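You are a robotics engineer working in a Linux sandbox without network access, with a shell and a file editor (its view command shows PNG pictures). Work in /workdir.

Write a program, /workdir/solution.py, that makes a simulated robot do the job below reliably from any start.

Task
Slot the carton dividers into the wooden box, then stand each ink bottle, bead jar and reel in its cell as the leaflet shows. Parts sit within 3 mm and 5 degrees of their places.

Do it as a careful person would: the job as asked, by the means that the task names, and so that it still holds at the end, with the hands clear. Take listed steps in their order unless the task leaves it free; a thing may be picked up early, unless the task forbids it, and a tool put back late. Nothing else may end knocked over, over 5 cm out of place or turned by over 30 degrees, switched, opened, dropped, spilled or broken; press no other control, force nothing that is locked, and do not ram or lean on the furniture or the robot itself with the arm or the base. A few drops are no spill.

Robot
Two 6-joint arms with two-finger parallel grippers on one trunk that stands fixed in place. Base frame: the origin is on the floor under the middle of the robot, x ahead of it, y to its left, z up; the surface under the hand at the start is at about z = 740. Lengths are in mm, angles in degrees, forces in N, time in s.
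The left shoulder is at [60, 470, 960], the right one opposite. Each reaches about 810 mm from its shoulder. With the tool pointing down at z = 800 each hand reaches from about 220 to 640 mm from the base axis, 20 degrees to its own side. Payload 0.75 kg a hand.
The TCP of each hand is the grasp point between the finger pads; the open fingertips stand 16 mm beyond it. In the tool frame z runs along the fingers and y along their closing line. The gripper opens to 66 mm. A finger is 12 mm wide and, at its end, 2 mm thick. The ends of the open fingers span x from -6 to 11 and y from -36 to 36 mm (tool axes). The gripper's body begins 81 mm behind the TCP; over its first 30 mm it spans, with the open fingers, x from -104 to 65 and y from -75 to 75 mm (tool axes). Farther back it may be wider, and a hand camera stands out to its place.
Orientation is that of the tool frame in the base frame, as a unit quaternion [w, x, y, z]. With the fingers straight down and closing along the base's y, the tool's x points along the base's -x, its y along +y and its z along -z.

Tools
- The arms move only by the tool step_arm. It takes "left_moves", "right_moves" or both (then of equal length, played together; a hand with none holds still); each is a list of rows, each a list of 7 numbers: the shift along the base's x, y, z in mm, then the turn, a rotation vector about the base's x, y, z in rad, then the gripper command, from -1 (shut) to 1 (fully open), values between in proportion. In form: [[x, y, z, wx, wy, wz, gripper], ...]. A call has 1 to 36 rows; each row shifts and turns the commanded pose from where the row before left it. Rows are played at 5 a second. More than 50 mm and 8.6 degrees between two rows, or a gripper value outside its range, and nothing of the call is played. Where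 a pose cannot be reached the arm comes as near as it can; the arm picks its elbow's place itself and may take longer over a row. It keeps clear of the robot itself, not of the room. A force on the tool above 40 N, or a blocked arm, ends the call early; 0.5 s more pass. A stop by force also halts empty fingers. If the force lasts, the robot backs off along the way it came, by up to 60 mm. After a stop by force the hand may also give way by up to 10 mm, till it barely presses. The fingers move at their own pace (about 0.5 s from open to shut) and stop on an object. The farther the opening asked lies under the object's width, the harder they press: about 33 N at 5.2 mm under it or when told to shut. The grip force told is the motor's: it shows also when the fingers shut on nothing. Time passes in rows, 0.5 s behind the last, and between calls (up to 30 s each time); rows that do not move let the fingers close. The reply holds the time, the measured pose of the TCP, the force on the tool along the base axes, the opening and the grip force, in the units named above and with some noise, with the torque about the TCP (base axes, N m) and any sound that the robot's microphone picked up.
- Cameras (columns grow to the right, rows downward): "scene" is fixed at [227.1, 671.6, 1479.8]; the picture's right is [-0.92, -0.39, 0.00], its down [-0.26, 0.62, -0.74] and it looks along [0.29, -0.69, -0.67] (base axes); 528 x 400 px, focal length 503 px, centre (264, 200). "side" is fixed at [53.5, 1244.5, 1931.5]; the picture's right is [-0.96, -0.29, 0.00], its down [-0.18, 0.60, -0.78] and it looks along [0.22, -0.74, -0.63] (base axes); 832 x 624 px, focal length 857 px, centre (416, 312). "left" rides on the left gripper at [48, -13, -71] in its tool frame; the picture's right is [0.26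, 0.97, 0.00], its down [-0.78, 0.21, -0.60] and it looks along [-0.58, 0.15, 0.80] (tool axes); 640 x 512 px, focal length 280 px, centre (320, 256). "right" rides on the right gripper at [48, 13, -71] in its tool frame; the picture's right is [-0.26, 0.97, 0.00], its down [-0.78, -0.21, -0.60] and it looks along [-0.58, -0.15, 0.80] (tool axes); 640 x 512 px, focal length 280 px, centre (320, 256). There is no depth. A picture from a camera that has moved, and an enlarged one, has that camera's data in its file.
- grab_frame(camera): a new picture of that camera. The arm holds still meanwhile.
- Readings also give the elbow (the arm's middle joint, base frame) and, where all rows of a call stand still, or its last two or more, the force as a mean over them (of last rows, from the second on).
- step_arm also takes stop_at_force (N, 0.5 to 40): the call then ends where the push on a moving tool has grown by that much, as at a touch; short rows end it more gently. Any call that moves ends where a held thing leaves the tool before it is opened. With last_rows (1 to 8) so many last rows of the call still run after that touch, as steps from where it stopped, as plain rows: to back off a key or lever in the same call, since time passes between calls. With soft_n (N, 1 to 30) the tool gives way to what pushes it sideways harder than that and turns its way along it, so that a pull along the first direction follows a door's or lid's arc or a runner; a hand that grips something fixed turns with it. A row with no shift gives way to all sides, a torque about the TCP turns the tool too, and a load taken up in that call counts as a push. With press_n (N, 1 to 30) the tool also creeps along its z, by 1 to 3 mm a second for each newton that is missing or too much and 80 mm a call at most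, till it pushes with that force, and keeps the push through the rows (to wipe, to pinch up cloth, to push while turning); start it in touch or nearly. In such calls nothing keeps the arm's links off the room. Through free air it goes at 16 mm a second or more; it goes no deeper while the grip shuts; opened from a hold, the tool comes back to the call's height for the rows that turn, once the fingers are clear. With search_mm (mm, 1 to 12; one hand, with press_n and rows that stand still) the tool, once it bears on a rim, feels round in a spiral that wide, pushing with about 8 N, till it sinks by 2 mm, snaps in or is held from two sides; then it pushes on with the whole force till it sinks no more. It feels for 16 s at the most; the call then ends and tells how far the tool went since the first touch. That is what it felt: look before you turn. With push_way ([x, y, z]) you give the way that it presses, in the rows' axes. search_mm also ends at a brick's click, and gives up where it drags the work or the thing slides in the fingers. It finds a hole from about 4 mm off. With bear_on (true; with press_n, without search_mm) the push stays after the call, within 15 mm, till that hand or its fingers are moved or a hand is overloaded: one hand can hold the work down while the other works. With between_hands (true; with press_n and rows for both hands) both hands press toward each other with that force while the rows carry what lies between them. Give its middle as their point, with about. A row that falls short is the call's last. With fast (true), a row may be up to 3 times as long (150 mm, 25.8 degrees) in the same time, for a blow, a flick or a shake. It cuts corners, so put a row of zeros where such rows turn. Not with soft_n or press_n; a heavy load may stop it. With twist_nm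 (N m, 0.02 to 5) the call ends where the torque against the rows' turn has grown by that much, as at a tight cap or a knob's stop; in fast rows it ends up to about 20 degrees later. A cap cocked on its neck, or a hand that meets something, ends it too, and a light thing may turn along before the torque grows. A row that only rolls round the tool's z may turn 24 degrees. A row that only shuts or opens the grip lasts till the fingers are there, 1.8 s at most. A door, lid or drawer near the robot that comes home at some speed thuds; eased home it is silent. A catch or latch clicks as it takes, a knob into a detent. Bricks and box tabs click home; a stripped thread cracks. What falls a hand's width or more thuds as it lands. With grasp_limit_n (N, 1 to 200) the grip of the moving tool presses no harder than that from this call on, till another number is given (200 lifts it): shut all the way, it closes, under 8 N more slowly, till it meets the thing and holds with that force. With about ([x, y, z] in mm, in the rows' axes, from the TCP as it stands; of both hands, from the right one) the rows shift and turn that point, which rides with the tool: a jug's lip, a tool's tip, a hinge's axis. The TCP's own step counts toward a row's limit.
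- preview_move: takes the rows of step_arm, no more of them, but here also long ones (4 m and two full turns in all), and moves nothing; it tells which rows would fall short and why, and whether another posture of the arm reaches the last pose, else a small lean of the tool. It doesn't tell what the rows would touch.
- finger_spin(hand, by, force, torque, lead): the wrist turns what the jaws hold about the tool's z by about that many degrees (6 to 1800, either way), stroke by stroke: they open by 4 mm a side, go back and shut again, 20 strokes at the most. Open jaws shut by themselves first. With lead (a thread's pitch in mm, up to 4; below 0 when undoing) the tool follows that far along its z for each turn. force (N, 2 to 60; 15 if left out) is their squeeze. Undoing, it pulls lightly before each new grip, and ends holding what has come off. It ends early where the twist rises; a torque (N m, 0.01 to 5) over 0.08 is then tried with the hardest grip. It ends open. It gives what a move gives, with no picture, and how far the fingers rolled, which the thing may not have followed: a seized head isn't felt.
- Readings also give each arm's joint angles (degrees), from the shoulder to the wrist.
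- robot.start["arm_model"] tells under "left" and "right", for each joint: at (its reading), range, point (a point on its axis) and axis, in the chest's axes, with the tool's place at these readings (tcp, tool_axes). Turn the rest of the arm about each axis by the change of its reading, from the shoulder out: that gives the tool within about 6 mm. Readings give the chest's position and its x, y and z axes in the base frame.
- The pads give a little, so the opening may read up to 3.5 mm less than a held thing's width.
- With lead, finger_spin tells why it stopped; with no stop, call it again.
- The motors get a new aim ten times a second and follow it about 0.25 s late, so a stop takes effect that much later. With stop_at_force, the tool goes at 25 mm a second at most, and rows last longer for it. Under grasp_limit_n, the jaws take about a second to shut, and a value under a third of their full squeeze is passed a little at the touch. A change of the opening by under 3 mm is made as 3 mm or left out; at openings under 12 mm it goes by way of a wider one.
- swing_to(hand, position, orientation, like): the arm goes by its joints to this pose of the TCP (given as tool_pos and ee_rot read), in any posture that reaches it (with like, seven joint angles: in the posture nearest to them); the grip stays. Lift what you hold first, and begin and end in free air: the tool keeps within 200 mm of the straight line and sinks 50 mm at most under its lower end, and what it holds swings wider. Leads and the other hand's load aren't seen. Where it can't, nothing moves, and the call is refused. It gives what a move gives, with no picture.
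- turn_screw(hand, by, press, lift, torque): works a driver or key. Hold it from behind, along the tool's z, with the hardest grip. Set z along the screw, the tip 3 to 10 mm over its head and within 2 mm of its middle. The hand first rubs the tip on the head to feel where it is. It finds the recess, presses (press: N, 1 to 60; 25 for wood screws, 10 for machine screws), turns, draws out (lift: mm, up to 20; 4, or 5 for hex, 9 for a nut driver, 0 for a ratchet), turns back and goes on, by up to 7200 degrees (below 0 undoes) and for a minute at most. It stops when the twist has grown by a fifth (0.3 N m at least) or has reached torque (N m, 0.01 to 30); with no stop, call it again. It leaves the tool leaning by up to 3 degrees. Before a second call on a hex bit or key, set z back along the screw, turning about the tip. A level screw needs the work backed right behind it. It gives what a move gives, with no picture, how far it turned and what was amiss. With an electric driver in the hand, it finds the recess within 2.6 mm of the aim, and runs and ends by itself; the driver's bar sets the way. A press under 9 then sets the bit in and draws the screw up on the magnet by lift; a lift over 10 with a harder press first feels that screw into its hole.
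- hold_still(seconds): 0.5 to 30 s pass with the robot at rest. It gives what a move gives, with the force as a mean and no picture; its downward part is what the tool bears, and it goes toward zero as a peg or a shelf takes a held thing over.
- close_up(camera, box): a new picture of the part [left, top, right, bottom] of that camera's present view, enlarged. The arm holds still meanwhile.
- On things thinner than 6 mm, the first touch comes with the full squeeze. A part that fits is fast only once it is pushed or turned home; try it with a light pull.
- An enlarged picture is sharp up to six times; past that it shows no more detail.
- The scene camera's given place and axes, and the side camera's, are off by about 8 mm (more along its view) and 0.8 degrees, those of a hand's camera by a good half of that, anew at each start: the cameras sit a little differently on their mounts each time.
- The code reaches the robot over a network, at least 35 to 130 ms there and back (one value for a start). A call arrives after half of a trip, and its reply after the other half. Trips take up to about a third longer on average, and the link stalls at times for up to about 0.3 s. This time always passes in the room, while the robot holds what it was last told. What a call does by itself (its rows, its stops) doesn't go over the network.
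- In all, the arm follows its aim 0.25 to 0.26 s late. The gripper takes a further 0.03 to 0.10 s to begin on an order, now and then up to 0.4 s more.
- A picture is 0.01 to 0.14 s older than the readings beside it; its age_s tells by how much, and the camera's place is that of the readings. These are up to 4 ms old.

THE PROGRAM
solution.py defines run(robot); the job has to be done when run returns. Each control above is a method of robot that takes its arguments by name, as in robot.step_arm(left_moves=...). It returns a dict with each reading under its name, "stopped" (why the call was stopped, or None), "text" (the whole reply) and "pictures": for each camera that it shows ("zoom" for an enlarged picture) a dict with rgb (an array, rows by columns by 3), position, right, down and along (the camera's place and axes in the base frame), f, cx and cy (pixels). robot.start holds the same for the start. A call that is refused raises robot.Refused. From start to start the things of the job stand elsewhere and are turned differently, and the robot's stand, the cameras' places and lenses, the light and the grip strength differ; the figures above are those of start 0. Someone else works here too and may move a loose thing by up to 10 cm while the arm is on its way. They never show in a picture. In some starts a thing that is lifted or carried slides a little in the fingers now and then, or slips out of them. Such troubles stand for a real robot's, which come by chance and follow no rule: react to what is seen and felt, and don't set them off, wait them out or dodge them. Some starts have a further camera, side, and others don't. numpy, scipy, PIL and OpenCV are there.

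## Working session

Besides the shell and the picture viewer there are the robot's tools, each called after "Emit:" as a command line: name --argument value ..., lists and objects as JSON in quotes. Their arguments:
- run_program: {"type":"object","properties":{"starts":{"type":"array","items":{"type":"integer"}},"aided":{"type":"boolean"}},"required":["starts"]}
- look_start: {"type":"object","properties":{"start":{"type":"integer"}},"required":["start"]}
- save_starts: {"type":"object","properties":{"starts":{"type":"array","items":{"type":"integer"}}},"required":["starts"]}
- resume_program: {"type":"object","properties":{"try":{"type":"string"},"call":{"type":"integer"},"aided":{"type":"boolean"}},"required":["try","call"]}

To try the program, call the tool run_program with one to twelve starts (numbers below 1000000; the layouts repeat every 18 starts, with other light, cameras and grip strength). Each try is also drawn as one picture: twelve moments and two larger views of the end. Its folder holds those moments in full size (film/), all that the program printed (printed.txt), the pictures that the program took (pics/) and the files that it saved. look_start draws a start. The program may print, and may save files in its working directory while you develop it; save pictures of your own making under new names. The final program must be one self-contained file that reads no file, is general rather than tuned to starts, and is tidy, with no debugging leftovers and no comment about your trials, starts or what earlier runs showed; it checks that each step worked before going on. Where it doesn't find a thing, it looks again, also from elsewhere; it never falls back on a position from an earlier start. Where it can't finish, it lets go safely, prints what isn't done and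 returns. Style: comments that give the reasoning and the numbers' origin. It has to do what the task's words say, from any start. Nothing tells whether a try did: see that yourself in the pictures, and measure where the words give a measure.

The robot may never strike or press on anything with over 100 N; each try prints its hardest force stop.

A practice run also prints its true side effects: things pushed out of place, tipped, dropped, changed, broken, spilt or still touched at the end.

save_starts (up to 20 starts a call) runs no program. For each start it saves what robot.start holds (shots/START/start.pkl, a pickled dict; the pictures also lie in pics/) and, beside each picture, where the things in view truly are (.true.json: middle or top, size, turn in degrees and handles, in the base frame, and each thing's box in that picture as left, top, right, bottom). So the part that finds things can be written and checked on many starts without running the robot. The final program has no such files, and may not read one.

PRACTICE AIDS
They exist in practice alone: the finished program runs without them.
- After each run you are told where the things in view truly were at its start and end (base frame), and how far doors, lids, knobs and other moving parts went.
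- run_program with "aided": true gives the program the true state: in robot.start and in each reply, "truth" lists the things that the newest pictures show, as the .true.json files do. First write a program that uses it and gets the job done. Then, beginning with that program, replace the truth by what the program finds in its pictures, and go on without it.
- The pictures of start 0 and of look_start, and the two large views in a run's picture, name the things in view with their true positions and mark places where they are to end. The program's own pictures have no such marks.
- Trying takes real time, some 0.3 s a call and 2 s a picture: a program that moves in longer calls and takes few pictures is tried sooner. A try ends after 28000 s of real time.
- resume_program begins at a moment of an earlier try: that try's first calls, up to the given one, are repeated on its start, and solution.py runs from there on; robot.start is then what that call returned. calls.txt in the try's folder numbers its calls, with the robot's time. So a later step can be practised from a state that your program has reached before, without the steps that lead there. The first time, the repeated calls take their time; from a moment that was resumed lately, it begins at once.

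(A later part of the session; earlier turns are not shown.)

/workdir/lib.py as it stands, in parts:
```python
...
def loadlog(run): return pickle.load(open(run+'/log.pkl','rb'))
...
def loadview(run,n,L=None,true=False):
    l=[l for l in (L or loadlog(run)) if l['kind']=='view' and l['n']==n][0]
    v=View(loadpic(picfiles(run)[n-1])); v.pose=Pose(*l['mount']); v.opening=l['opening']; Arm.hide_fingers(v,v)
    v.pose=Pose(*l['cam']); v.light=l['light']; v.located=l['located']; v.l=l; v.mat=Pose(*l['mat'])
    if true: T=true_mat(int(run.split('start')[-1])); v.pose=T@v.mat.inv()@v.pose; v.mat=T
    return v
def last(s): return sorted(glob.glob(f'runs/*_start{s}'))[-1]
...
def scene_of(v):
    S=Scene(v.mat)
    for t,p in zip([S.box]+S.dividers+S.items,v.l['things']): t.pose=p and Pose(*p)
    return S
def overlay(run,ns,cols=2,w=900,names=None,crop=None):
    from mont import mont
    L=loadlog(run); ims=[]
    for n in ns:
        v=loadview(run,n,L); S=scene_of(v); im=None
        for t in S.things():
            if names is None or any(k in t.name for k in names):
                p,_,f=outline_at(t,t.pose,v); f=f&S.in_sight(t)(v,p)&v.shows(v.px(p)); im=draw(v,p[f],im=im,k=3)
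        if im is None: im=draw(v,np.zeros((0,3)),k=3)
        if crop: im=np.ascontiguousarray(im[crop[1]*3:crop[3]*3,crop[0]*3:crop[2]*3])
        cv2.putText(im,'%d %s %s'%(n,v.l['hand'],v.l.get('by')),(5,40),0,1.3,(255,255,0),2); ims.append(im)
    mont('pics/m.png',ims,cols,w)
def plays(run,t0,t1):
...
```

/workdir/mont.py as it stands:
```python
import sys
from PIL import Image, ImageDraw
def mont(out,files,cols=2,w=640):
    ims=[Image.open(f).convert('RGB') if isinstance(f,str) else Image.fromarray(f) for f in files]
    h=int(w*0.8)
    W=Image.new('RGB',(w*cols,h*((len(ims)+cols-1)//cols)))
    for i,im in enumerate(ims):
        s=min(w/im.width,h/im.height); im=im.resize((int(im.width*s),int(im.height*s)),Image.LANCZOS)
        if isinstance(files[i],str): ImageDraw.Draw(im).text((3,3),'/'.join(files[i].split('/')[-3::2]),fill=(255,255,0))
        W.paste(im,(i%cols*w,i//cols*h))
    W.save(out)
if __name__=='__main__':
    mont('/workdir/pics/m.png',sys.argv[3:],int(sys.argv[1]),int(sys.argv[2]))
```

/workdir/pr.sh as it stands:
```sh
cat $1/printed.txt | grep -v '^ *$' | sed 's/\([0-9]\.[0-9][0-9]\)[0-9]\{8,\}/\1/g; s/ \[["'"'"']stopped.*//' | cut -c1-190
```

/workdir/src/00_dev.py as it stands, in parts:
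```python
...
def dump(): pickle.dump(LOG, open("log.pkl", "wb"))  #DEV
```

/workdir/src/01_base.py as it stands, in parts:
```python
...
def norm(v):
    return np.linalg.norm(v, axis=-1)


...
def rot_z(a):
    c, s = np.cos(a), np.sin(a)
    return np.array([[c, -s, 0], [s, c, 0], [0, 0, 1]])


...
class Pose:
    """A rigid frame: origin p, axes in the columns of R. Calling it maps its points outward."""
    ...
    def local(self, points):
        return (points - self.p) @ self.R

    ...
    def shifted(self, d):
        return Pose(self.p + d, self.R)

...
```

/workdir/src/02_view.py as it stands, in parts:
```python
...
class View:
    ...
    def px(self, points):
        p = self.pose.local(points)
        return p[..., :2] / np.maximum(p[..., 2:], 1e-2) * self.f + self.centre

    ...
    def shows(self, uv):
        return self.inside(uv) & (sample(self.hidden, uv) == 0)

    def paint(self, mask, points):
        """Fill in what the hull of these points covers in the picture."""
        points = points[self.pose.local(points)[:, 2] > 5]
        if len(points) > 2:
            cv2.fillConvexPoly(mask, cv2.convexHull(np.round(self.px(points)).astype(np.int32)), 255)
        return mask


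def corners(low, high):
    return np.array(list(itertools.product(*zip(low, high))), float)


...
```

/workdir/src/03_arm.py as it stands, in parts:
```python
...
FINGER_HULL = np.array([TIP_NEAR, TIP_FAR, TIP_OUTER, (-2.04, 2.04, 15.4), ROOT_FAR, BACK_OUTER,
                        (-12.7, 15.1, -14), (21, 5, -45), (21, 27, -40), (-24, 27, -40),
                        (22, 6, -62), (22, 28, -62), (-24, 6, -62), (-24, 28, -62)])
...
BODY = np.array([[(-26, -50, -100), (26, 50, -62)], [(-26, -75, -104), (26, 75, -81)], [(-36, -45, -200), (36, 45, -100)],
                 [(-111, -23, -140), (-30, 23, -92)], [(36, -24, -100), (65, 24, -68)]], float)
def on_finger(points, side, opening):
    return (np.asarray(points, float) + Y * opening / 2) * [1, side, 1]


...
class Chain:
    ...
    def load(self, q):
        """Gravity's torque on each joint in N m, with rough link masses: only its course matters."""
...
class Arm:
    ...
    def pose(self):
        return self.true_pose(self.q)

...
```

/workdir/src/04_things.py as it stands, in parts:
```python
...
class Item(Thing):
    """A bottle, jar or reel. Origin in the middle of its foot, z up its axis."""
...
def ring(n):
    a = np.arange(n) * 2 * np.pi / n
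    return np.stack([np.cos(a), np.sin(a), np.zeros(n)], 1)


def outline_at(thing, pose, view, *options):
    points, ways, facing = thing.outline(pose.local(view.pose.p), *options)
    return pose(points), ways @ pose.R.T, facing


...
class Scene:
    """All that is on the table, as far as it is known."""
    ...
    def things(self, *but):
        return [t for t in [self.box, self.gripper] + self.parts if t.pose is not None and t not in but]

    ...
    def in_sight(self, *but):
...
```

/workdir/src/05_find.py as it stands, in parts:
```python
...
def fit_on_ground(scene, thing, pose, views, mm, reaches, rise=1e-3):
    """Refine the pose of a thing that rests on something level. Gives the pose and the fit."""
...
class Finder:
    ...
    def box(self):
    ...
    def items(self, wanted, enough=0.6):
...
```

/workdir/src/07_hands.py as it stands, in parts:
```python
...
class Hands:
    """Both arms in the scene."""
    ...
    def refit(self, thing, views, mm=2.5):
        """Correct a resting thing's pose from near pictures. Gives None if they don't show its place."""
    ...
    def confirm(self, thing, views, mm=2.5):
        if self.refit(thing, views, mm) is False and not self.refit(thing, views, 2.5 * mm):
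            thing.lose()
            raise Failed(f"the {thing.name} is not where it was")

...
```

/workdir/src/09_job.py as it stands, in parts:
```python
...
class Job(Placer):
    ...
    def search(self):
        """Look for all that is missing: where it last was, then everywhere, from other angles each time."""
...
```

```bash
cd /workdir; cat > exp/t14.py <<'E'
from lib import *
np.set_printoptions(precision=1,suppress=True,linewidth=220,sign=' ')
pre=sys.argv[1]
for run in sorted(glob.glob(f'runs/{pre}_start*')):
    L=[l for l in loadlog(run) if l['kind']=='view']; S=Scene(None); out=[]
    for k,it in enumerate(S.items):
        if len(sys.argv)>2 and it.kind not in sys.argv[2:]: continue
        seq=[]
        for l in L:
            t=l['things'][6+k]
            if t and l['things'][0] and l['held']!=it.name:
                e=Pose(*l['things'][0]).local(t[0])-it.home.p
                if norm(e)<8 and (not seq or norm(e-seq[-1][1])>0.05): seq.append((l['n'],e))
        out.append(it.colour+' '+' '.join('%d%s'%(n,e[:2]) for n,e in seq[-4:]))
    print(run); print('   '+'\n   '.join(out))
E
./py exp/t14.py 014 bottle | grep -A4 'start40\|start54\|start50'; sh pr.sh runs/014_start40 | grep -A22 'green bottle [LR][0-9]' | grep -v 'refit box\|shut' | cut -c1-140 | head -70
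```

```text
runs/014_start40
   red 158[ 0.5  0.7] 264[ 0.2  0.2] 279[ 0.1  0.2] 307[ 0.1  0.2]
   yellow 120[-0.  0.] 122[-0.3 -0. ] 264[-0.3  1.5] 307[-0.4  1.4]
   green 147[-0.9  0.1] 264[-0.3 -0.6] 279[-0.3 -0.4] 307[-0.5 -0.5]
   blue 308[-0.2 -1.5] 314[-0.  0.] 316[-0.  0.] 322[-0.7 -0.2]
--
runs/014_start50
   red 140[ 0.9 -0.4] 142[-0. -0.] 144[-0.5 -0.7] 264[-0.7 -0.5]
   yellow 109[ 0.   1.9] 111[-0.  0.] 117[-0.6 -1.2] 264[-1.  -1.4]
   green 124[-0.2  1.3] 126[ 0.  0.] 128[ 0.3  0.2] 264[ 0.4 -1. ]
   blue 151[-0.7 -0.5] 153[ 0.  0.] 155[ 0.2 -0.1] 264[ 0.4 -0.4]
runs/014_start54
   red 149[ 0.1 -0.5] 151[ 0.  0.] 153[-0.7 -0.2] 258[-1.1 -0.4]
   yellow 259[ 1.2  2.3] 265[ 1.2  0.2] 267[ 0.  0.] 269[ 0.2 -0. ]
   green 138[ 1.9 -0.7] 140[ 0. -0.] 142[-0.4  0.9] 258[-0.5  0.8]
   blue 160[-0.  -1.9] 162[-0. -0.] 164[-0.4  0.5] 258[-0.3  0.4]
394/297 p121 green bottle R130 x0 h26>429,122L(25.7)
401/299 p122   refit green bottle False [-0.19 0.54 -0.3] 1.0 33
405/302 p123   refit green bottle False [0.96 -0.14 0.35] 0.74 70
406/303 p123   at grasp [0.43 0.77 1.5 0.14 -0.23 0.08]
421/308 p124   hold green bottle 0.66 0.66 [2.61 -0.12 -0.01] [0.38 -0.47 0.48] opening 31.0
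424/310 p125   hold green bottle 0.76 0.76 [2.67 -0.08 0.2] [0.17 0.07 0.21] opening 31.0
430/314 p126   refit green bottle True [-0.17 -0.23 -0.0] 0.17 35
430/314 p126   refit green bottle True [4.89 -2.51 -0.03] 1.0 37
430/314 p126 green bottle L44f x0 h26>321,60(9.5)
441/317 p127   refit green bottle True [-0.04 0.24 -0.13] 1.0 33
445/320 p128   refit green bottle True [0.4 0.98 0.42] 0.73 77
446/321 p128   at grasp [0.62 0.35 0.77 0.05 0.19 -0.41]
456/325 p129   hold green bottle 0.62 0.62 [-0.74 -0.03 0.54] [-0.03 0.21 -0.03] opening 31.0
460/327 p130   hold green bottle 0.73 0.73 [-0.78 0.17 0.56] [-0.3 0.14 -0.3] opening 31.0
466/331 p131   refit green bottle True [0.52 -0.02 -0.0] 0.70 59
466/331 p131 green bottle R32f x0 h50>(0.3)
475/334 p132   refit green bottle True [-0.31 -0.29 0.05] 0.69 59
478/337 p133   refit green bottle False [0.19 -0.17 -0.32] 0.85 58
480/339 p133   at grasp [0.34 -0.33 0.77 -0.11 -0.08 0.1]
489/346 p136   hold green bottle 0.92 0.92 [-0.06 -0.41 -0.17] [0.5 -0.25 0.32] opening 19.3
492/349 p138   hold green bottle 0.88 0.88 [0.04 -0.26 -0.26] [0.49 -0.23 0.31] opening 19.3
494/353 p140   hold green bottle 0.96 0.96 [0.13 -0.31 -0.52] [0.19 -0.28 0.12] opening 19.3
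499/358 p140   down [-0.12 -0.89 -2.86 -0.04 0.36 0.24] [-0.5 -0.3 -0.8]
501/361 p142   refit green bottle True [0.34 1.86 0.21] 0.72 73
501/361 p142   placed [0.29 1.87 0.21]
503/364 p142   at grasp [-0.4 -0.14 -0.06 -0.45 0.54 0.27]
507/368 p142   down [0.58 -0.27 -0.19 -0.17 -0.33 0.09] [0.0 0.5 -0.9]
509/371 p144   refit green bottle True [-0.11 1.98 0.23] 0.68 71
509/371 p144   placed [-0.15 1.97 0.23]
510/372 p144   at grasp [-0.5 -0.37 -0.61 -0.9 0.29 -0.31]
```

```bash
cd /workdir; sh pr.sh runs/014_start40 | awk '/ [a-z]+ (bottle|jar|reel) [LR][0-9]/{p=($0~/blue bottle/)} p||/refit blue/' | grep -v 'refit box\|shut\|seat\|refit [^b]\|refit b[^l]\|refit bla' | cut -c1-120; cd /workdir; ./py - <<'E'
from lib import *
import re
# first-placement error statistics by kind and hand
R={}
for run in sorted(glob.glob('runs/014_start*')):
    cur=None
    for line in open(run+'/printed.txt'):
        m=re.search(r'(\w+) (bottle|jar|reel) ([LR])(\d+)(f?) ',line)
        if m: cur=m.groups()
        m=re.search(r'placed \[(.*)\]',line)
        if m: R.setdefault((cur[1],cur[2],cur[4]),[]).append([float(v) for v in m.group(1).split()][:2])
for k,v in sorted(R.items()):
    v=np.array(v); print(k,len(v),v.mean(0).round(2),v.std(0).round(2),(norm(v)>1.6).mean().round(2))
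E
```

```text
558/413 p157 blue bottle R24f x0 h50>(0.1)
564/415 p158   refit blue bottle True [-0.0 0.08 -0.01] 0.89 59
568/418 p159   refit blue bottle True [0.03 -0.16 0.13] 0.80 58
568/419 p159   at grasp [-0.44 0.2 -0.82 -0.19 0.57 -0.1]
576/426 p162   hold blue bottle 0.97 0.97 [1.2 -0.29 -0.3] [-0.0 -0.7 0.01] opening 19.5
578/429 p164   hold blue bottle 0.76 0.76 [1.24 -0.29 -0.47] [0.21 -0.81 0.1] opening 19.5
581/432 p166   hold blue bottle 0.81 0.81 [1.22 -0.26 -0.45] [0.24 -0.97 0.12] opening 19.5
586/437 p166   down [-0.75 0.33 -1.2 -0.49 0.04 -0.5] [2.6 2.5 -0.6]
588/440 p168   refit blue bottle True [0.8 0.29 -0.04] 0.56 60
588/440 p168   placed [0.8 0.31 -0.04]
890/697 p263   refit blue bottle True [1.02 -1.78 0.02] 0.67 113
890/697 p263 blue bottle R24f x0 h50>(0.1)
896/699 p264   refit blue bottle True [-0.89 -0.09 0.08] 0.80 59
899/702 p265   refit blue bottle True [-0.93 0.76 -0.0] 0.60 45
900/703 p265   at grasp [-0.79 -0.25 -1.46 -0.31 -0.02 -0.17]
917/711 p268   hold blue bottle 0.78 0.78 [0.32 -0.26 0.38] [0.4 -0.69 0.19] opening 19.6
920/714 p270   hold blue bottle 0.75 0.75 [0.51 -0.29 0.15] [0.26 -0.1 0.13] opening 19.6
922/717 p272   hold blue bottle 0.8 0.8 [-0.18 -0.7 0.24] [0.12 0.83 0.07] opening 19.6
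925/719 p272   down [0.46 0.59 -1.08 0.04 0.08 -0.14] [-0.7 0.2 -0.8]
927/722 p274   refit blue bottle True [-0.15 -1.16 -0.01] 0.60 65
927/722 p274   placed [-0.12 -1.16 -0.01]
942/731 p278   refit blue bottle True [1.03 -1.72 -0.16] 0.68 112
942/731 p278 errors [0.5 0.79 0.15 0.24 0.16 0.34 1.56 0.59 3.01 1.97 1.05 1.16 0.99 1.08 0.43 0.51 1.12] [-22.23 2.12 -
942/731 p278 blue bottle R24f x0 h50>(0.1)
949/733 p279   refit blue bottle True [-0.44 0.59 0.0] 0.75 49
952/736 p280   refit blue bottle True [-0.79 1.09 -0.02] 0.58 43
954/739 p280   at grasp [0.58 -0.33 -0.69 -0.37 -0.03 -0.27]
962/746 p283   hold blue bottle 0.84 0.84 [1.02 -0.24 -0.53] [0.14 -0.47 0.06] opening 19.5
964/749 p285   hold blue bottle 0.79 0.79 [1.09 -0.28 -0.62] [0.39 -0.2 0.17] opening 19.5
966/752 p287   hold blue bottle 0.68 0.77 [2.05 0.33 -2.24] [0.21 -0.15 0.1] opening 19.5
972/757 p287   down [-0.63 -1.1 -2.85 0.03 0.18 -0.06] [2.9 3.2 0.3]
974/760 p289   refit blue bottle True [0.25 2.17 0.03] 0.56 57
974/760 p289   placed [0.2 2.17 0.03]
978/764 p289   at grasp [0.3 0.05 -0.28 -0.08 -0.3 -0.08]
984/771 p289   down [-0.71 0.15 -2.35 -0.24 0.08 -0.12] [-4.1 -4.5 -0.5]
986/774 p291   refit blue bottle True [-0.79 -0.49 -0.05] 0.64 66
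986/774 p291   placed [-0.78 -0.51 -0.05]
1034/812 p306   refit blue bottle True [1.11 -1.55 -0.01] 0.68 112
1034/812 p306 blue bottle R24f x0 h50>(0.1)
1040/814 p307   refit blue bottle True [-0.52 0.55 0.03] 0.73 59
1043/817 p308   refit blue bottle True [0.03 0.08 0.07] 0.68 49
1047/822 p308   at grasp [-0.37 -0.24 0.61 0.2 -0.04 -0.19]
1055/829 p311   hold blue bottle 0.82 0.82 [0.59 -0.33 -0.6] [-0.12 -0.87 -0.05] opening 19.6
1057/832 p313   hold blue bottle 0.81 0.81 [1.09 0.15 -1.33] [0.1 -0.55 0.04] opening 19.6
1061/837 p315   hold blue bottle 0.81 0.81 [0.57 -0.27 -0.71] [0.1 -0.32 0.05] opening 19.6
1066/842 p315   down [-1.53 -1.02 -3.27 0.03 0.31 -0.02] [-2.5 -2.4 -0.8]
1068/845 p317   refit blue bottle True [2.19 0.57 0.01] 0.72 60
1068/845 p317   placed [2.18 0.63 0.01]
1069/847 p317   at grasp [-0.23 -0.67 -0.65 0.14 0.48 0.13]
1075/854 p317   down [-0.63 0.41 0.48 0.06 0.12 -0.09] [5.4 4.1 -1.7]
1078/857 p319   refit blue bottle True [1.72 1.23 0.0] 0.58 56
1078/857 p319   placed [1.69 1.27 0.0]
1080/859 p319   at grasp [0.14 0.25 -0.64 -0.52 0.46 0.13]
1084/864 p319   down [-0.36 0.21 -0.98 0.08 0.17 -0.34] [2.5 2.1 -1.1]
1086/867 p321   refit blue bottle True [-0.67 -0.2 -0.03] 0.57 55
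1086/867 p321   placed [-0.66 -0.22 -0.03]
1101/876 p325   refit blue bottle True [1.08 -1.42 0.04] 0.61 112
1101/876 p325 errors [0.46 0.31 0.19 0.49 0.49 0.43 1.75 0.78 1.67 1.07 1.23 1.25 0.99 1.22 0.43 0.63 1.01] [-22.14 2.25
All parts are in place.
('bottle', 'L', 'f') 15 [0.3  0.08] [0.71 1.05] 0.27
('bottle', 'R', '') 9 [ 0.05 -0.16] [0.96 0.64] 0.22
('bottle', 'R', 'f') 31 [0.39 0.05] [0.9  1.11] 0.42
('jar', 'L', '') 11 [ 0.14 -0.3 ] [0.62 0.76] 0.09
('jar', 'L', 'f') 7 [ 0.11 -0.02] [0.67 0.54] 0.0
('jar', 'R', '') 13 [-0.06 -0.04] [0.75 0.84] 0.15
('jar', 'R', 'f') 7 [-0.26  0.03] [0.89 0.62] 0.14
('reel', 'L', '') 3 [-0.6   0.43] [0.99 1.03] 0.33
('reel', 'L', 'f') 2 [-0.21  0.12] [0.38 0.14] 0.0
('reel', 'R', '') 13 [-0.11 -0.14] [0.55 0.55] 0.0
('reel', 'R', 'f') 16 [-0.01  0.38] [0.65 0.49] 0.06
```

```bash
cd /workdir; cat > exp/ov.py <<'E'
from lib import *
from mont import mont
def ov(run,ns,name,use=None,cols=4,w=400,k=6):
    L=loadlog(run); ims=[]
    for n in ns:
        v=loadview(run,n,L); S=scene_of(loadview(run,use,L) if use else v)
        t=[t for t in S.things() if t.name==name][0]
        p,_,f=outline_at(t,t.pose,v); f=f&S.in_sight(t)(v,p)&v.shows(v.px(p))
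        c=v.px(t.centre); h=int(42*v.f/norm(t.centre-v.pose.p)*1.15); kk=w/2/h
        M=np.array([[kk,0,w/2-kk*c[0]],[0,kk,w/2-kk*c[1]]]); im=cv2.warpAffine(v.rgb,M,(w,w),flags=cv2.INTER_CUBIC)
        im=(255*(im/255.)**0.7).astype(np.uint8)
        for u in v.px(p[f]): cv2.circle(im,tuple(np.round((M@np.r_[u,1])*16).astype(int).tolist()),14,(0,255,0),-1,cv2.LINE_AA,4)
        cv2.putText(im,'%d %s'%(n,v.l['hand']),(5,20),0,.6,(255,255,0),1); ims.append(im)
    mont('pics/m.png',ims,cols,w)
if __name__=='__main__': ov(sys.argv[1],[int(a) for a in sys.argv[4:]],sys.argv[2],int(sys.argv[3]) or None,cols=2,w=520)
E
./py exp/ov.py runs/014_start40 'blue bottle' 322 320 321 323 325
```

```text
(no output)
```

View /workdir/pics/m.png

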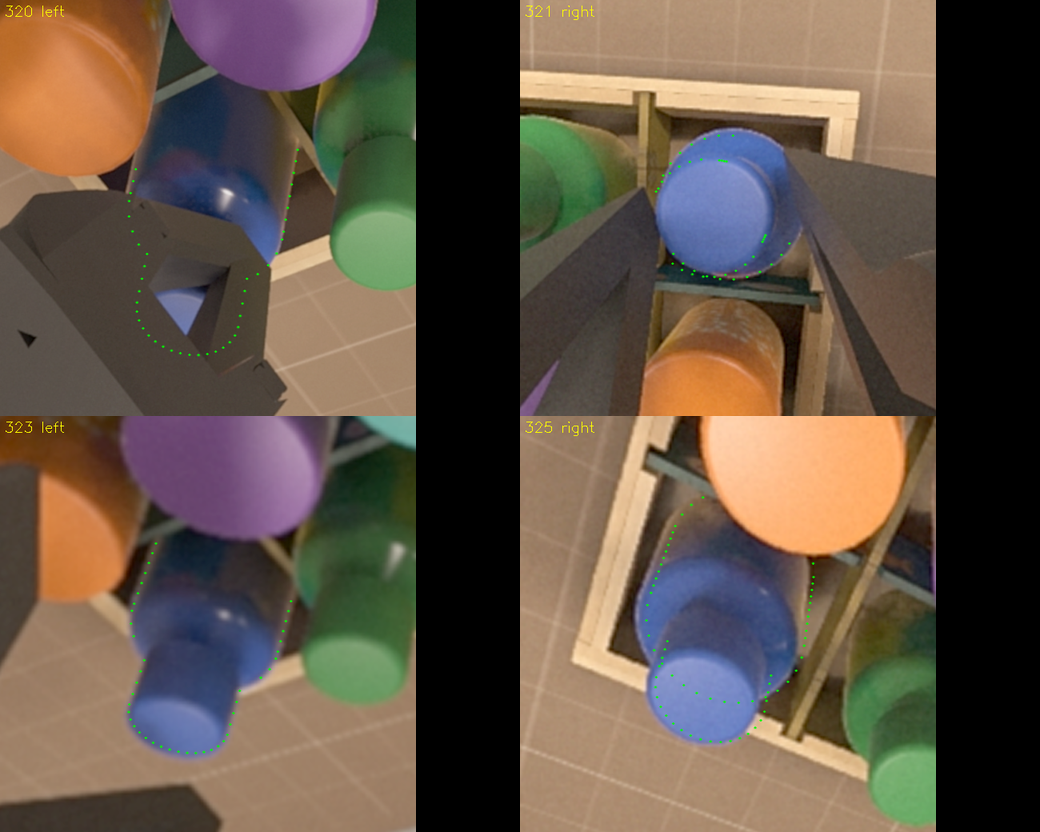

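```bash
cd /workdir; cat > exp/t15.py <<'E'
from lib import *
np.set_printoptions(precision=1,suppress=True,linewidth=220,sign=' ')
for run in sys.argv[1:]:
    L=loadlog(run); V=[l for l in L if l['kind']=='view']; ns=[l['n'] for l in V[-4:]]; print(run)
    for n in ns:
        v=loadview(run,n,L); S=scene_of(loadview(run,ns[0],L)); sc=v.f/norm(S.box.centre-v.pose.p)
        p,f=fit_on_ground(S,S.box,S.box.pose,[v],1.2,(max(3,1.8*sc),4,2,2),0.02); o='%d %s %s f%.0f box%s %.2f |'%(n,v.l['hand'][0],v.l.get('by'),v.f,(p.p-S.box.pose.p)[:2],f.share)
        for it in S.items[:4]+S.items[7:8]+S.items[11:]:
            p,f=fit_on_ground(S,it,it.pose,[v],2.5,(max(3,3.7*sc),4,2,2),0.01); o+=' %s%s %.2f'%(it.colour[:3],(p.p-it.pose.p)[:2],f.share)
        print(o, S.box.pose.local(v.pose.p))
E
./py exp/t15.py runs/014_start{40,54,50,39}
```

```text
runs/014_start40
322 l grid f280 box[ 0.1 -0.2] 0.89 | red[ 0.1 -0.2] 0.78 yel[ 0.2 -0. ] 0.71 gre[ 0.1  0.3] 0.88 blu[ 0.9 -1.2] 0.77 ora[-0.4  0.7] 1.00 bla[ 0.2  0.2] 0.91 [-88.9  99.8 214.3]
323 l None f406 box[ 0.2 -0.3] 0.79 | red[ 0.2 -0.2] 0.85 yel[ 0.3  0. ] 0.71 gre[ 0.2 -0. ] 0.74 blu[ 1.  -1.4] 0.75 ora[-0.2  0.4] 1.00 bla[ 0.2  0.1] 0.93 [-88.9  99.8 214.3]
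324 r grid f280 box[ 0.2  0.1] 0.99 | red[ 0.1 -0.1] 0.86 yel[ 0.2 -0.1] 0.85 gre[ 0.1  0. ] 0.79 blu[ 1.3 -1.9] 0.74 ora[ 0.2 -0.1] 0.96 bla[-0.2  0.2] 0.76 [-67.7 -79.7 233.4]
325 r None f396 box[ 0.1 -0. ] 0.99 | red[ 0.2 -0. ] 0.73 yel[ 0.1  0. ] 0.94 gre[ 0.4 -0.2] 0.81 blu[ 1.4 -1.5] 0.55 ora[ 0.2 -0.1] 0.98 bla[-0.2  0.3] 0.76 [-67.7 -79.7 233.5]
runs/014_start54
269 l grid f280 box[ 0.3 -0.1] 0.97 | red[ 0.1 -0.6] 0.91 yel[ 0.2  0.2] 0.84 gre[ 0.2  0.2] 0.84 blu[-0.2  0. ] 0.91 ora[-0.2  0.3] 0.86 bla[ 0.1  0.3] 0.97 [-89.2  97.4 218.4]
270 l None f412 box[ 0.3 -0. ] 0.94 | red[ 0.5 -0.1] 0.75 yel[ 0.3  0. ] 0.92 gre[ 0.3 -0.1] 0.67 blu[ 0.1 -0.2] 0.70 ora[ 0.   0.1] 0.95 bla[ 0.1  0.2] 0.97 [-89.1  97.4 218.2]
271 r grid f280 box[ 0.2  0.1] 1.00 | red[ 0.3 -0.1] 0.80 yel[ 0.3  0.3] 0.88 gre[ 0.1  0.1] 0.85 blu[ 0.2 -0.5] 0.74 ora[ 0.1  0.1] 1.00 bla[-0.6  0.6] 0.84 [-70.6 -80.  231.8]
272 r None f396 box[ 0.2  0.1] 0.99 | red[ 0.2 -0.1] 0.76 yel[ 0.2  0.3] 0.84 gre[ 0.1 -0. ] 0.80 blu[ 0.2 -0.3] 0.62 ora[ 0.1  0.1] 0.98 bla[-0.7  0.7] 0.78 [-70.6 -80.  231.8]
runs/014_start50
275 l grid f280 box[-0.  0.] 0.97 | red[-0.  -0.1] 0.84 yel[ 0.2  0.4] 0.82 gre[-0.1  0. ] 0.89 blu[-0.2  0.2] 0.92 ora[-0.1 -0.3] 0.90 bla[-0.1  0.1] 0.95 [-75.3  73.  233.4]
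276 l None f418 box[-0. -0.] 0.97 | red[-0.   0.3] 0.76 yel[ 0.1  0.1] 0.79 gre[-0.2 -0.2] 0.94 blu[-0.2  0. ] 0.71 ora[-0.1 -0.3] 1.00 bla[-0.1  0. ] 0.93 [-75.3  73.  233.4]
277 r grid f280 box[-0.   0.2] 0.95 | red[-0.1 -0.2] 1.00 yel[-0.1  0.2] 0.96 gre[-0.2 -0. ] 0.94 blu[ 0.  -0.1] 0.91 ora[ 0.   0.2] 1.00 bla[-0.2  0.2] 0.83 [ -82.9 -108.2  216.5]
278 r None f396 box[-0.1  0.2] 0.92 | red[-0.  -0.1] 0.91 yel[-0.1  0.2] 0.88 gre[ 0.  -0.1] 0.91 blu[-0.1  0.1] 0.84 ora[ 0.   0.2] 1.00 bla[-0.1  0.3] 0.77 [ -82.9 -108.2  216.5]
runs/014_start39
293 l grid f280 box[-0.1 -0.3] 0.87 | red[-0.7 -0.3] 0.81 yel[-0.5 -0.5] 0.90 gre[ 0.1 -0.1] 0.93 blu[ 1.1 -0.3] 0.84 ora[-0.1 -0.1] 0.76 bla[ 0.9  0.3] 1.00 [-87.2 101.5 217.6]
294 l None f400 box[-0.1 -0.3] 0.96 | red[-0.7 -0.1] 0.67 yel[-0.4 -0.3] 0.88 gre[ 0.1 -0.3] 0.78 blu[ 1.2 -0.4] 0.89 ora[-0.  -0.1] 0.94 bla[ 0.9  0.3] 0.89 [-87.2 101.5 217.6]
295 r grid f280 box[-0.1  0. ] 0.98 | red[-1.1 -0.3] 0.89 yel[-0.5  0.2] 0.89 gre[ 0.  -0.5] 0.98 blu[ 1.4 -0.5] 0.95 ora[ 0.2  0. ] 0.96 bla[ 0.4  0. ] 0.88 [-94.9 -92.3 216.6]
296 r None f414 box[-0.2  0. ] 0.99 | red[-1.   0.1] 0.94 yel[-0.6  0.3] 0.96 gre[ 0.1 -0.4] 0.82 blu[ 1.3 -0.2] 0.86 ora[ 0.2  0. ] 0.96 bla[ 0.3  0. ] 0.73 [-94.9 -92.3 216.6]
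```

```bash
cd /workdir; cat > exp/t16.py <<'E'
from lib import *
import re
np.set_printoptions(precision=1,suppress=True,linewidth=220,sign=' ')
# per-view error at the last let-go against the first check_box afterwards
for run in sys.argv[1:]:
    L=loadlog(run); V={l['n']:l for l in L if l['kind']=='view'}; last={}; print(run)
    for line in open(run+'/printed.txt'):
        m=re.search(r'(\w+ (?:bottle|jar|reel)) ([LR]\d+f?) ',line)
        if m: cur=m.groups()
        m=re.search(r'p(\d+)\s+placed',line)
        if m: last[cur[0]]=(int(m.group(1)),cur[1])
        m=re.search(r'p(\d+) errors',line)
        if m: chk=int(m.group(1)); break
    vs=[loadview(run,n,L) for n in (chk-2,chk)]; C=scene_of(vs[0]); H=Hands.__new__(Hands); H.scene=C
    import lib; lib.say=lambda *a:None
    H.refit(C.box,vs,1.2)
    for it in C.items:
        if it.name not in last: continue
        H.refit(it,vs); true=C.box.pose.local(it.pose.p)-it.home.p; n,g=last[it.name]; o='%-14s %5s true%s'%(it.name,g,true[:2])
        for k in (n-1,n):
            v=loadview(run,k,L); S=scene_of(loadview(run,n+1,L)); t=[t for t in S.items if t.name==it.name][0]; sc=v.f/norm(t.centre-v.pose.p)
            if k<n: o+=' said-true%s'%(S.box.pose.local(t.pose.p)-t.home.p-true)[:2]
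            p,f=fit_on_ground(S,S.box,S.box.pose,[v],1.2,(max(3,1.8*sc),4,2,2),0.02); o+=' | box%s %d'%((p(t.home.p)-S.box.pose(t.home.p))[:2],f.hits)
            p,f=fit_on_ground(S,t,t.pose,[v],1.5,(max(3,2.2*sc),4,2,2),0.01); o+=' it%s %d/%d'%((S.box.pose.local(p.p)-t.home.p-true)[:2],f.hits,f.shown)
        print(o,v.l.get('by'))
E
./py exp/t16.py runs/014_start{40,54,39}
```

```text
runs/014_start40
red bottle       R43 true[ 0.2  0.2] said-true[ 0.3  0.4] | box[ 0. -0.] 44 it[ 0.5  0.4] 37/55 | box[ 0.1  0.1] 38 it[ 0.3  0.4] 43/43 grid
yellow bottle   L36f true[-0.3  1.5] said-true[-0.1 -1.5] | box[-0.1 -0.2] 51 it[ 0.3 -0.2] 35/45 | box[ 0.2 -0.1] 140 it[ 0.1 -2. ] 16/33 grid
green bottle    R32f true[-0.3 -0.6] said-true[-0.6  0.7] | box[-0.  -0.2] 26 it[ 0.7 -0.4] 32/49 | box[ 0.  0.] 183 it[-0.6  0.3] 24/46 grid
blue bottle     R24f true[ 1.9 -1.4] said-true[-1.1  1.8] | box[ 0.1 -0. ] 39 it[-1.   1.7] 15/48 | box[-0.  0.] 148 it[-1.1  1.4] 22/41 grid
pink jar         R40 true[-1.4  1.1] said-true[ 0.1 -0.2] | box[-1.   0.1] 49 it[-0.7  0.2] 25/43 | box[-0.  -0.3] 40 it[ 0.1 -0.1] 27/27 grid
teal jar         L43 true[-0.5 -0.9] said-true[ 0.3  0.1] | box[-0.  -0.2] 18 it[ 0.4  0.4] 25/41 | box[ 0. -0.] 54 it[ 0.3  0.1] 36/37 grid
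purple jar       R20 true[ 0.8  0.1] said-true[ 0.   0.1] | box[-0.   0.8] 8 it[ 0.2 -0.1] 17/38 | box[ 0. -0.] 82 it[ 0.2  0.3] 42/45 grid
orange jar       R32 true[-0.7  0.5] said-true[-0.3 -0.2] | box[-0.2 -0.4] 25 it[-0.1 -0.3] 21/36 | box[ 0.   0.1] 98 it[-0.1  0.1] 34/34 grid
white reel       R32 true[-1.  -0.6] said-true[-0.1  0.5] | box[ 0. -0.] 82 it[ 0.2  0.2] 23/39 | box[ 0.   0.3] 36 it[-0.1  0.6] 34/36 grid
brown reel      R24f true[-0.2  0.2] said-true[ 0.   0.1] | box[ 0.  -0.1] 38 it[ 0.2 -0.4] 26/40 | box[ 0.1  0. ] 53 it[-0.   0.1] 23/27 grid
grey reel        R12 true[-0.  -0.4] said-true[-0.3 -0.1] | box[-0.3 -1.3] 21 it[-0.3 -0.2] 13/39 | box[ 0.  0.] 90 it[-0.2  0.1] 40/44 grid
black reel       R16 true[ 0.3  0.8] said-true[ 0.3 -0.4] | box[-0.   0.4] 22 it[-0.2  0.3] 14/34 | box[ 0.1 -0. ] 82 it[ 0.3 -0.4] 40/44 grid
runs/014_start54
red bottle       R46 true[-1.1 -0.4] said-true[ 0.4  0.2] | box[-0. -0.] 39 it[ 0.2  0.3] 36/56 | box[ 0.8  0.1] 48 it[ 0.6  0.3] 34/41 grid
yellow bottle   L36f true[ 1.4  2.3] said-true[-0.3 -1.4] | box[-0.   0.8] 38 it[ 0.5  1. ] 27/49 | box[ 0. -0.] 157 it[-0.5 -1.2] 22/42 grid
green bottle    R28f true[-0.5  0.8] said-true[ 0.1  0.1] | box[-0.1  0.2] 32 it[ 0.2 -0.1] 32/49 | box[ 0.  0.] 194 it[ 0.   0.2] 35/38 grid
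blue bottle     R20f true[-0.3  0.4] said-true[-0.1  0.1] | box[-0.1 -0. ] 42 it[ 0.2 -0.2] 34/48 | box[ 0.1  0. ] 111 it[ 0.2  0.2] 30/44 grid
pink jar         R40 true[-1.4 -0.6] said-true[-0.1  0. ] | box[-0.4 -0. ] 63 it[-0.2  0.1] 26/42 | box[ 0.   0.1] 52 it[ 0.2  0.5] 25/27 grid
teal jar        L40f true[ 0.3 -0.2] said-true[ 0.   0.5] | box[ 0.   0.4] 17 it[ 0.   0.6] 31/41 | box[-0. -0.] 155 it[ 0.1  0.2] 28/28 grid
purple jar      R28f true[ 0.9  0.6] said-true[ 0.1 -0. ] | box[-0.2  1.2] 13 it[ 0.1 -0.1] 26/42 | box[ 0.  0.] 156 it[ 0.1  0.2] 25/28 grid
orange jar       L40 true[-0.8 -0.1] said-true[ 0.1 -0. ] | box[ 0.3  0. ] 64 it[ 0.3  0.1] 28/43 | box[-0.  -0.4] 42 it[ 0.1 -0.1] 34/34 grid
white reel       R32 true[-0.1 -0.1] said-true[-0.3  0.3] | box[ 0. -0.] 71 it[ 0.6 -0. ] 27/39 | box[-0.1  0. ] 48 it[-0.2  0.4] 38/39 grid
brown reel      R20f true[ 1.3  0.4] said-true[-0.1  0.2] | box[-0. -0.] 31 it[ 0.  -0.3] 24/40 | box[ 0.2 -0. ] 59 it[-0.2  0.3] 19/25 grid
grey reel       R24f true[-0.   0.5] said-true[ 0.1  0.1] | box[-0.1 -0.4] 19 it[ 0.1 -0.6] 18/36 | box[ 0.1 -0. ] 90 it[ 0.1  0.1] 26/27 grid
black reel       R12 true[ 0.9  0.3] said-true[-0.4 -0.4] | box[-0.4 -0.7] 40 it[-0.3 -0.5] 21/39 | box[ 0.  0.] 73 it[-0. -0.] 41/44 grid
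runs/014_start39
red bottle       R56 true[ 0.5  0.6] said-true[ 0.7  0.1] | box[-0. -0.] 33 it[ 0.6  0.2] 37/50 | box[ 0.6 -0. ] 38 it[-0.8 -0.6] 34/38 grid
yellow bottle   R40f true[-0.1 -1.1] said-true[ 0.6  0. ] | box[-0.  -0.1] 29 it[ 0.7 -0.1] 33/52 | box[-0.  0.] 101 it[ 0.2 -0.2] 32/52 grid
green bottle    R32f true[-0.8 -1.1] said-true[-0.2  0.4] | box[-0.6 -0.2] 14 it[-0.9  1.3] 13/49 | box[ 0.  0.] 163 it[-0.2  0.3] 35/48 grid
blue bottle     R24f true[ 1.9 -0.3] said-true[-1.2  0.3] | box[-1.7 -0.1] 40 it[-1.3 -0.4] 28/48 | box[ 0.  0.] 159 it[-1.1  0.6] 29/44 grid
pink jar        L20f true[-1.   0.4] said-true[-0.2  0.3] | box[-0.3  0.4] 28 it[ 0.2  0.9] 24/37 | box[ 0. -0.] 84 it[-0.2  0.1] 25/27 grid
teal jar        R40f true[-0.3 -0. ] said-true[ 0.1  0.1] | box[ 0.2 -0.3] 8 it[ 0.3 -0. ] 27/40 | box[-0.  0.] 94 it[ 0.1  0.1] 53/56 grid
purple jar       R24 true[ 0.5  0.1] said-true[-0.4 -0.7] | box[-0.5  0.5] 14 it[-0.3 -1. ] 18/39 | box[ 0. -0.] 72 it[ 0.  -0.2] 39/41 grid
orange jar       L40 true[-0.2 -1.1] said-true[-0.  -0.1] | box[ 0.1 -0. ] 38 it[ 0.2  0.1] 26/39 | box[-0.2  0. ] 42 it[-0.1 -0.1] 36/36 grid
white reel       R40 true[ 0.2 -1.3] said-true[-0.2  0. ] | box[-0.4 -0.1] 50 it[-0.2  0. ] 37/48 | box[ 0.2 -0.4] 41 it[ 0.3 -0. ] 37/38 grid
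brown reel      R24f true[ 0.7  0.2] said-true[ 0.1  0. ] | box[ 0. -0.] 18 it[ 0.1  0. ] 25/39 | box[-0.1  0. ] 57 it[-0.1  0.1] 21/27 grid
grey reel        R16 true[-0.7 -0.5] said-true[-0.1 -0.1] | box[-0.1 -0.1] 32 it[-0.5  0.3] 15/39 | box[ 0.1  0. ] 95 it[ 0.  -0.1] 40/42 grid
black reel       R16 true[ 0.6 -0.1] said-true[-0.9 -0.3] | box[-0.9 -0.2] 35 it[-1.1 -0.1] 21/34 | box[ 0.1  0. ] 73 it[ 0.2  0. ] 40/45 grid
```

```bash
cd /workdir; sed -i 's/h=int(42\*v.f/h=int(float(os.environ.get("H",42))*v.f/; 1i import os' exp/ov.py; sh pr.sh runs/014_start40 | grep placed | head -2;  ./py - <<'E'
import os; os.environ['H']='24'
import sys; sys.path.insert(0,'exp')
from ov import *
ims=[]
for run,n,name,use in (('runs/014_start40',321,'blue bottle',322),('runs/014_start40',121,'yellow bottle',122)):
    ov(run,[n],name,use,cols=1,w=600); ims.append(cv2.imread('pics/m.png')[:,:480])
cv2.imwrite('pics/m.png',np.hstack(ims))
E
```

```text
392/296 p121   placed [-0.35 -0.03 0.24]
501/361 p142   placed [0.29 1.87 0.21]
```

View /workdir/pics/m.png

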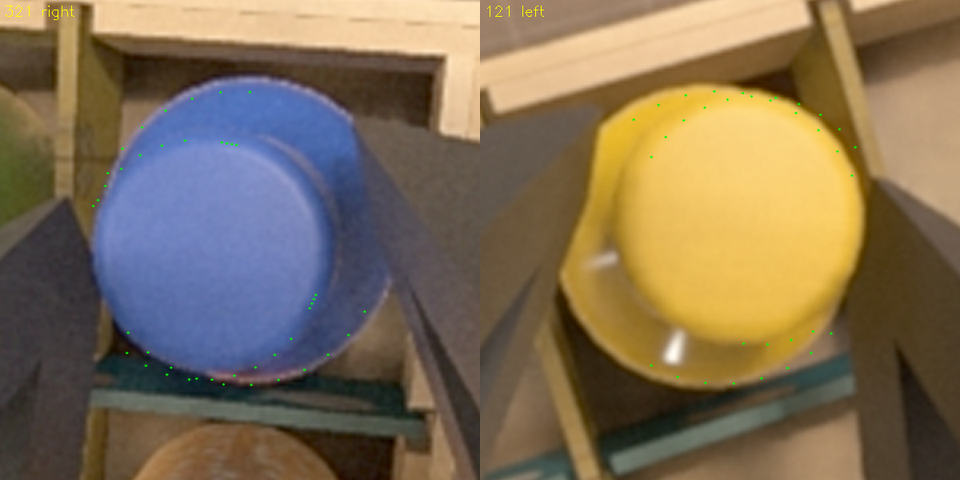

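```bash
cd /workdir; cat > exp/t17.py <<'E'
from lib import *
import re,lib,os
lib.say=lambda *a:None
np.set_printoptions(precision=2,suppress=True,linewidth=220,sign=' ')
# cases: (run,name,grasp,n,true offset)
def cases():
    if os.path.exists('exp/letgo.pkl'): return pickle.load(open('exp/letgo.pkl','rb'))
    out=[]
    for run in sorted(glob.glob('runs/014_start*')):
        L=loadlog(run); last={}
        for line in open(run+'/printed.txt'):
            m=re.search(r'(\w+ (?:bottle|jar|reel)) ([LR]\d+f?) ',line)
            if m: cur=m.groups()
            m=re.search(r'p(\d+)\s+placed',line)
            if m: last[cur[0]]=(int(m.group(1)),cur[1])
            m=re.search(r'p(\d+) errors',line)
            if m:
                chk=int(m.group(1)); vs=[loadview(run,n,L) for n in (chk-2,chk)]; C=scene_of(vs[0]); H=Hands.__new__(Hands); H.scene=C
                H.refit(C.box,vs,1.2)
                for it in C.items:
                    if it.name in last: H.refit(it,vs); H.refit(it,vs,1.5); out.append((run,it.name,last[it.name][1],last[it.name][0],C.box.pose.local(it.pose.p)-it.home.p))
                last={}
    pickle.dump(out,open('exp/letgo.pkl','wb')); return out
LG={}
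def test(kinds=('bottle',)):
    R=[]
    for run,name,g,n,true in cases():
        if name.split()[1] not in kinds: continue
        L=LG.get(run) or LG.setdefault(run,loadlog(run)); vs=LG.get((run,n)) or LG.setdefault((run,n),[loadview(run,k,L) for k in (n-1,n)]); S=scene_of(vs[1]); H=Hands.__new__(Hands); H.scene=S
        P=Pose(vs[1].l['p'],vs[1].l['R'])
        for pts in [corners(*b) for b in BODY]+[on_finger(FINGER_HULL,s,vs[1].opening) for s in (-1,1)]: vs[0].paint(vs[0].hidden,P(pts))
        it=[t for t in S.items if t.name==name][0]
        try: H.confirm(S.box,vs,1.2); H.confirm(it,vs,1.5)
        except Failed: print('failed',run,name); continue
        R.append((S.box.pose.local(it.pose.p)-it.home.p-true)[:2])
    R=np.array(R); e=norm(R); print(len(R),'mean',R.mean(0),'rms %.2f'%np.sqrt((e**2).mean()),np.sort(e)[-8:]); return e
if __name__=='__main__':
    test(); test(('jar','reel'))
E
./py exp/t17.py
```

```text
36 mean [ 0.01  0.23] rms 0.96 [ 1.18  1.19  1.39  1.42  1.79  2.03  2.07  2.08]
66 mean [-0.04 -0.01] rms 0.33 [ 0.51  0.51  0.52  0.63  0.63  0.81  0.89  0.94]
```

```bash
cd /workdir; cat > exp/t18.py <<'E'
import sys; sys.path.insert(0,'exp')
from t17 import *
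import inspect
def outline(self, eye, fine=True):
    n = 32 if fine else 16
    off_axis, toward = np.hypot(eye[0], eye[1]), rot_z(np.arctan2(eye[1], eye[0]))
    out, parts = ring(n) @ toward.T, []
    for r, low, high, below, above in self.drums:
        for z, rounding, up in ((low, below, -1), (high, above, 1)):
            if rounding:
                core = out * (r - rounding) + Z * (z - up * rounding)
                outward, upward = ((eye - core) * out).sum(1), (eye[2] - core[:, 2]) * up
                slope = (np.arctan2(-outward * np.sign(upward), np.abs(upward)) + np.sign(upward)*rounding/np.hypot(outward,upward).clip(rounding))[:, None]
                ends = np.pi / 2 if z in (0, self.height) else ENDS
                parts.append((core + rounding * (out * np.cos(slope) + Z * up * np.sin(slope)),
                              out @ rot_z(np.pi / 2).T, (slope[:, 0] > 0) & (slope[:, 0] < ends)))
        heights = np.arange(low + (8 if low else 3), high - 3, 100 / n)
        for side in (-1, 1):
            graze = toward @ rot_z(side * np.arccos(min(r / (off_axis + 1e-9), 1)))[:, 0]
            parts.append((graze * r + np.outer(heights, Z), np.outer(heights > 0, Z), (heights > 0) & (off_axis > 1.5 * r)))
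    return [np.concatenate(part) for part in zip(*parts)]
ENDS=0.6
Item.outline=outline; print('tangent'); test()
old=Hands.refit
def refit(self,thing,views,mm=2.5):
    if not isinstance(thing,Item): return old(self,thing,views,mm)
    scale = max(view.f / norm(thing.centre - view.pose.p) for view in views)
    pose, fit = max((fit_on_ground(self.scene, thing, thing.pose.shifted(d), views, mm, RE(mm*scale), 0.3) for d in np.r_[[0*Z],ring(N)*mm]),key=lambda f:f[1].hits)
    thing.pose=pose; return True
Hands.refit=refit
for N in (4,):
  for RE in (lambda s:(max(3,1.5*s),4,2,2),lambda s:(max(3,s),2,2),lambda s:(3,2,2)): print('multi',N); test()
E
./py exp/t18.py
```

```text
tangent
36 mean [ 0.01  0.2 ] rms 0.94 [ 1.13  1.19  1.36  1.39  1.76  2.06  2.08  2.09]
multi 4
36 mean [ 0.07  0.2 ] rms 0.83 [ 0.91  1.01  1.1   1.19  1.38  1.83  2.06  2.07]
multi 4
36 mean [ 0.09  0.16] rms 0.85 [ 0.96  1.01  1.1   1.1   1.22  2.05  2.06  2.07]
multi 4
36 mean [ 0.17  0.11] rms 0.79 [ 0.86  0.99  1.    1.02  1.1   1.2   2.08  2.09]
```

```bash
cd /workdir; sed -i '/^for N in/,$d' exp/t18.py; sed -i "s/print('tangent'); test()//" exp/t18.py; ./py - <<'E'
import sys; sys.path.insert(0,'exp')
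import t18
from t18 import *
from mont import mont
t18.N=4; t18.RE=lambda s:(3,2,2)
e=test(); C=[c for c in cases() if 'bottle' in c[1]]; ims=[]
for i in np.argsort(-e)[:4]:
    run,name,g,n,true=C[i]; print(C[i],e[i])
    v=LG[run,n][1]; S=scene_of(v); t=[t for t in S.items if t.name==name][0]; t.pose=Pose(S.box.pose(t.home.p+true*[1,1,0]))
    p,_,f=outline_at(t,t.pose,v); a=S.in_sight(t)(v,p); b=v.shows(v.px(p)); w=500
    c=v.px(t.pose(Z*40)); h=int(25*v.f/norm(t.centre-v.pose.p)*1.15); kk=w/2/h
    M=np.array([[kk,0,w/2-kk*c[0]],[0,kk,w/2-kk*c[1]]]); im=cv2.warpAffine(v.rgb,M,(w,w),flags=cv2.INTER_CUBIC); im=(255*(im/255.)**0.7).astype(np.uint8)
    for sel,col in ((f&a&b,(0,255,0)),(f&~a,(255,0,255)),(f&~b,(0,255,255))):
        for u in v.px(p[sel]): cv2.circle(im,tuple(np.round((M@np.r_[u,1])*16).astype(int).tolist()),28,col,-1,cv2.LINE_AA,4)
    ims.append(im)
cv2.imwrite('pics/m.png',np.vstack([np.hstack(ims[:2]),np.hstack(ims[2:])])[...,::-1])
E
```

```text
36 mean [ 0.17  0.11] rms 0.79 [ 0.86  0.99  1.    1.02  1.1   1.2   2.08  2.09]
('runs/014_start54', 'yellow bottle', 'L36f', 130, array([ 1.32,  2.31,  0.43])) 2.090038802458897
('runs/014_start40', 'blue bottle', 'R24f', 274, array([ 1.01, -2.91, -0.27])) 2.0773849076155204
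('runs/014_start46', 'green bottle', 'R48f', 126, array([-0.22, -0.85,  0.57])) 1.1955431129677332
('runs/014_start55', 'green bottle', 'R40', 127, array([-0.82, -1.34,  0.48])) 1.1004804624508735
```

View /workdir/pics/m.png

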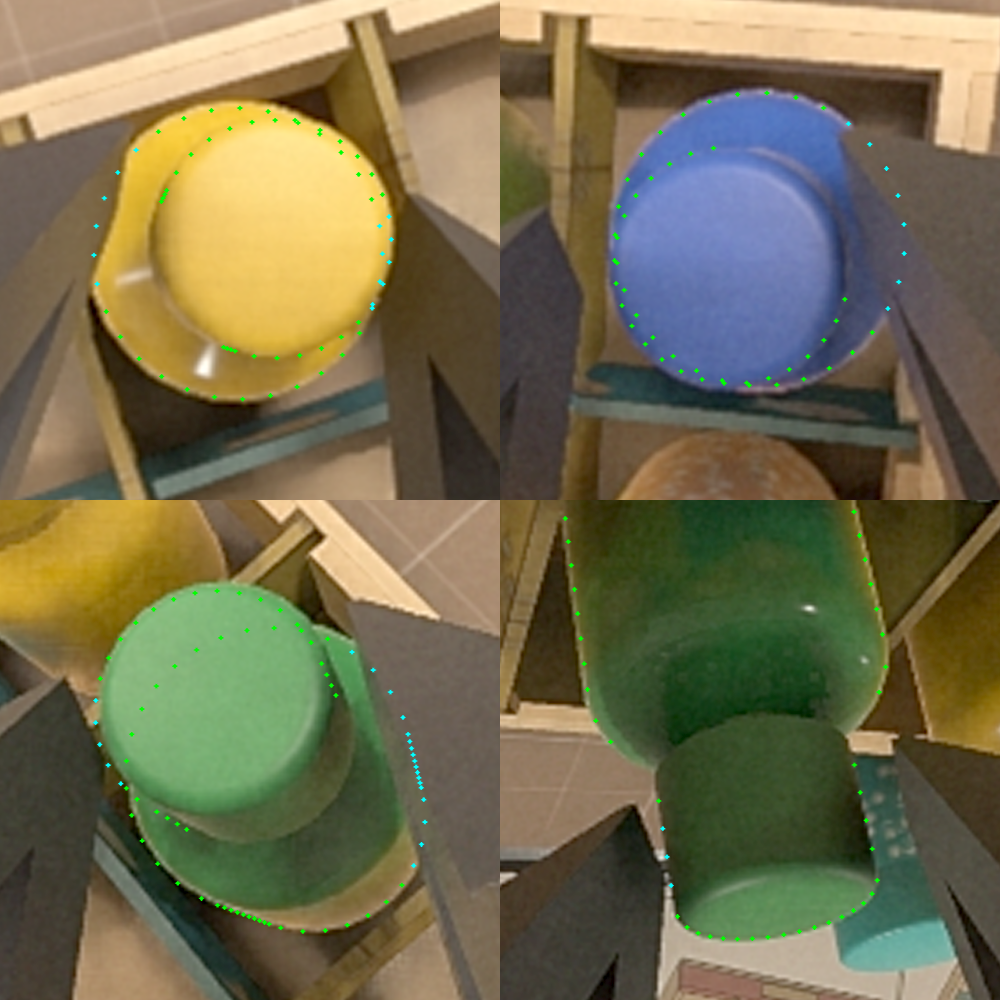

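```bash
cd /workdir; ./py - <<'E'
import sys; sys.path.insert(0,'exp')
import t18
from t18 import *
t18.N=4; t18.RE=lambda s:(3,2,2)
def o2(self,eye,fine=True):
    p,w,f=outline(self,eye,fine); way=eye-p
    for r,low,high,_,above in self.drums:
        for z in ((low+high)/2,high-above):
            t=(z-p[:,2:])/(way[:,2:]+1e-9)
            f=f&((norm((p+way*t)[:,:2])>r-0.4)|((t[:,0]<0)&ONLYHID))
    return p,w,f
Item.outline=o2
for ONLYHID in (True,False):
    Hands.refit=old; print('single',ONLYHID); test()
    Hands.refit=refit; print('multi'); test()
Hands.refit=old; test(('jar','reel'))
E
```

```text
single True
36 mean [ 0.15  0.17] rms 0.70 [ 0.89  0.9   0.92  1.03  1.1   1.17  1.53  1.69]
multi
36 mean [ 0.17  0.08] rms 0.86 [ 0.97  0.99  0.99  1.01  1.03  1.1   1.19  3.37]
single False
36 mean [ 0.19  0.16] rms 0.65 [ 0.82  0.84  0.85  0.94  0.94  1.1   1.11  1.46]
multi
36 mean [ 0.1   0.03] rms 0.93 [ 0.74  0.76  0.77  0.89  0.93  1.1   1.57  4.23]
66 mean [-0.04  0.  ] rms 0.33 [ 0.51  0.51  0.52  0.63  0.63  0.81  0.89  0.94]
```

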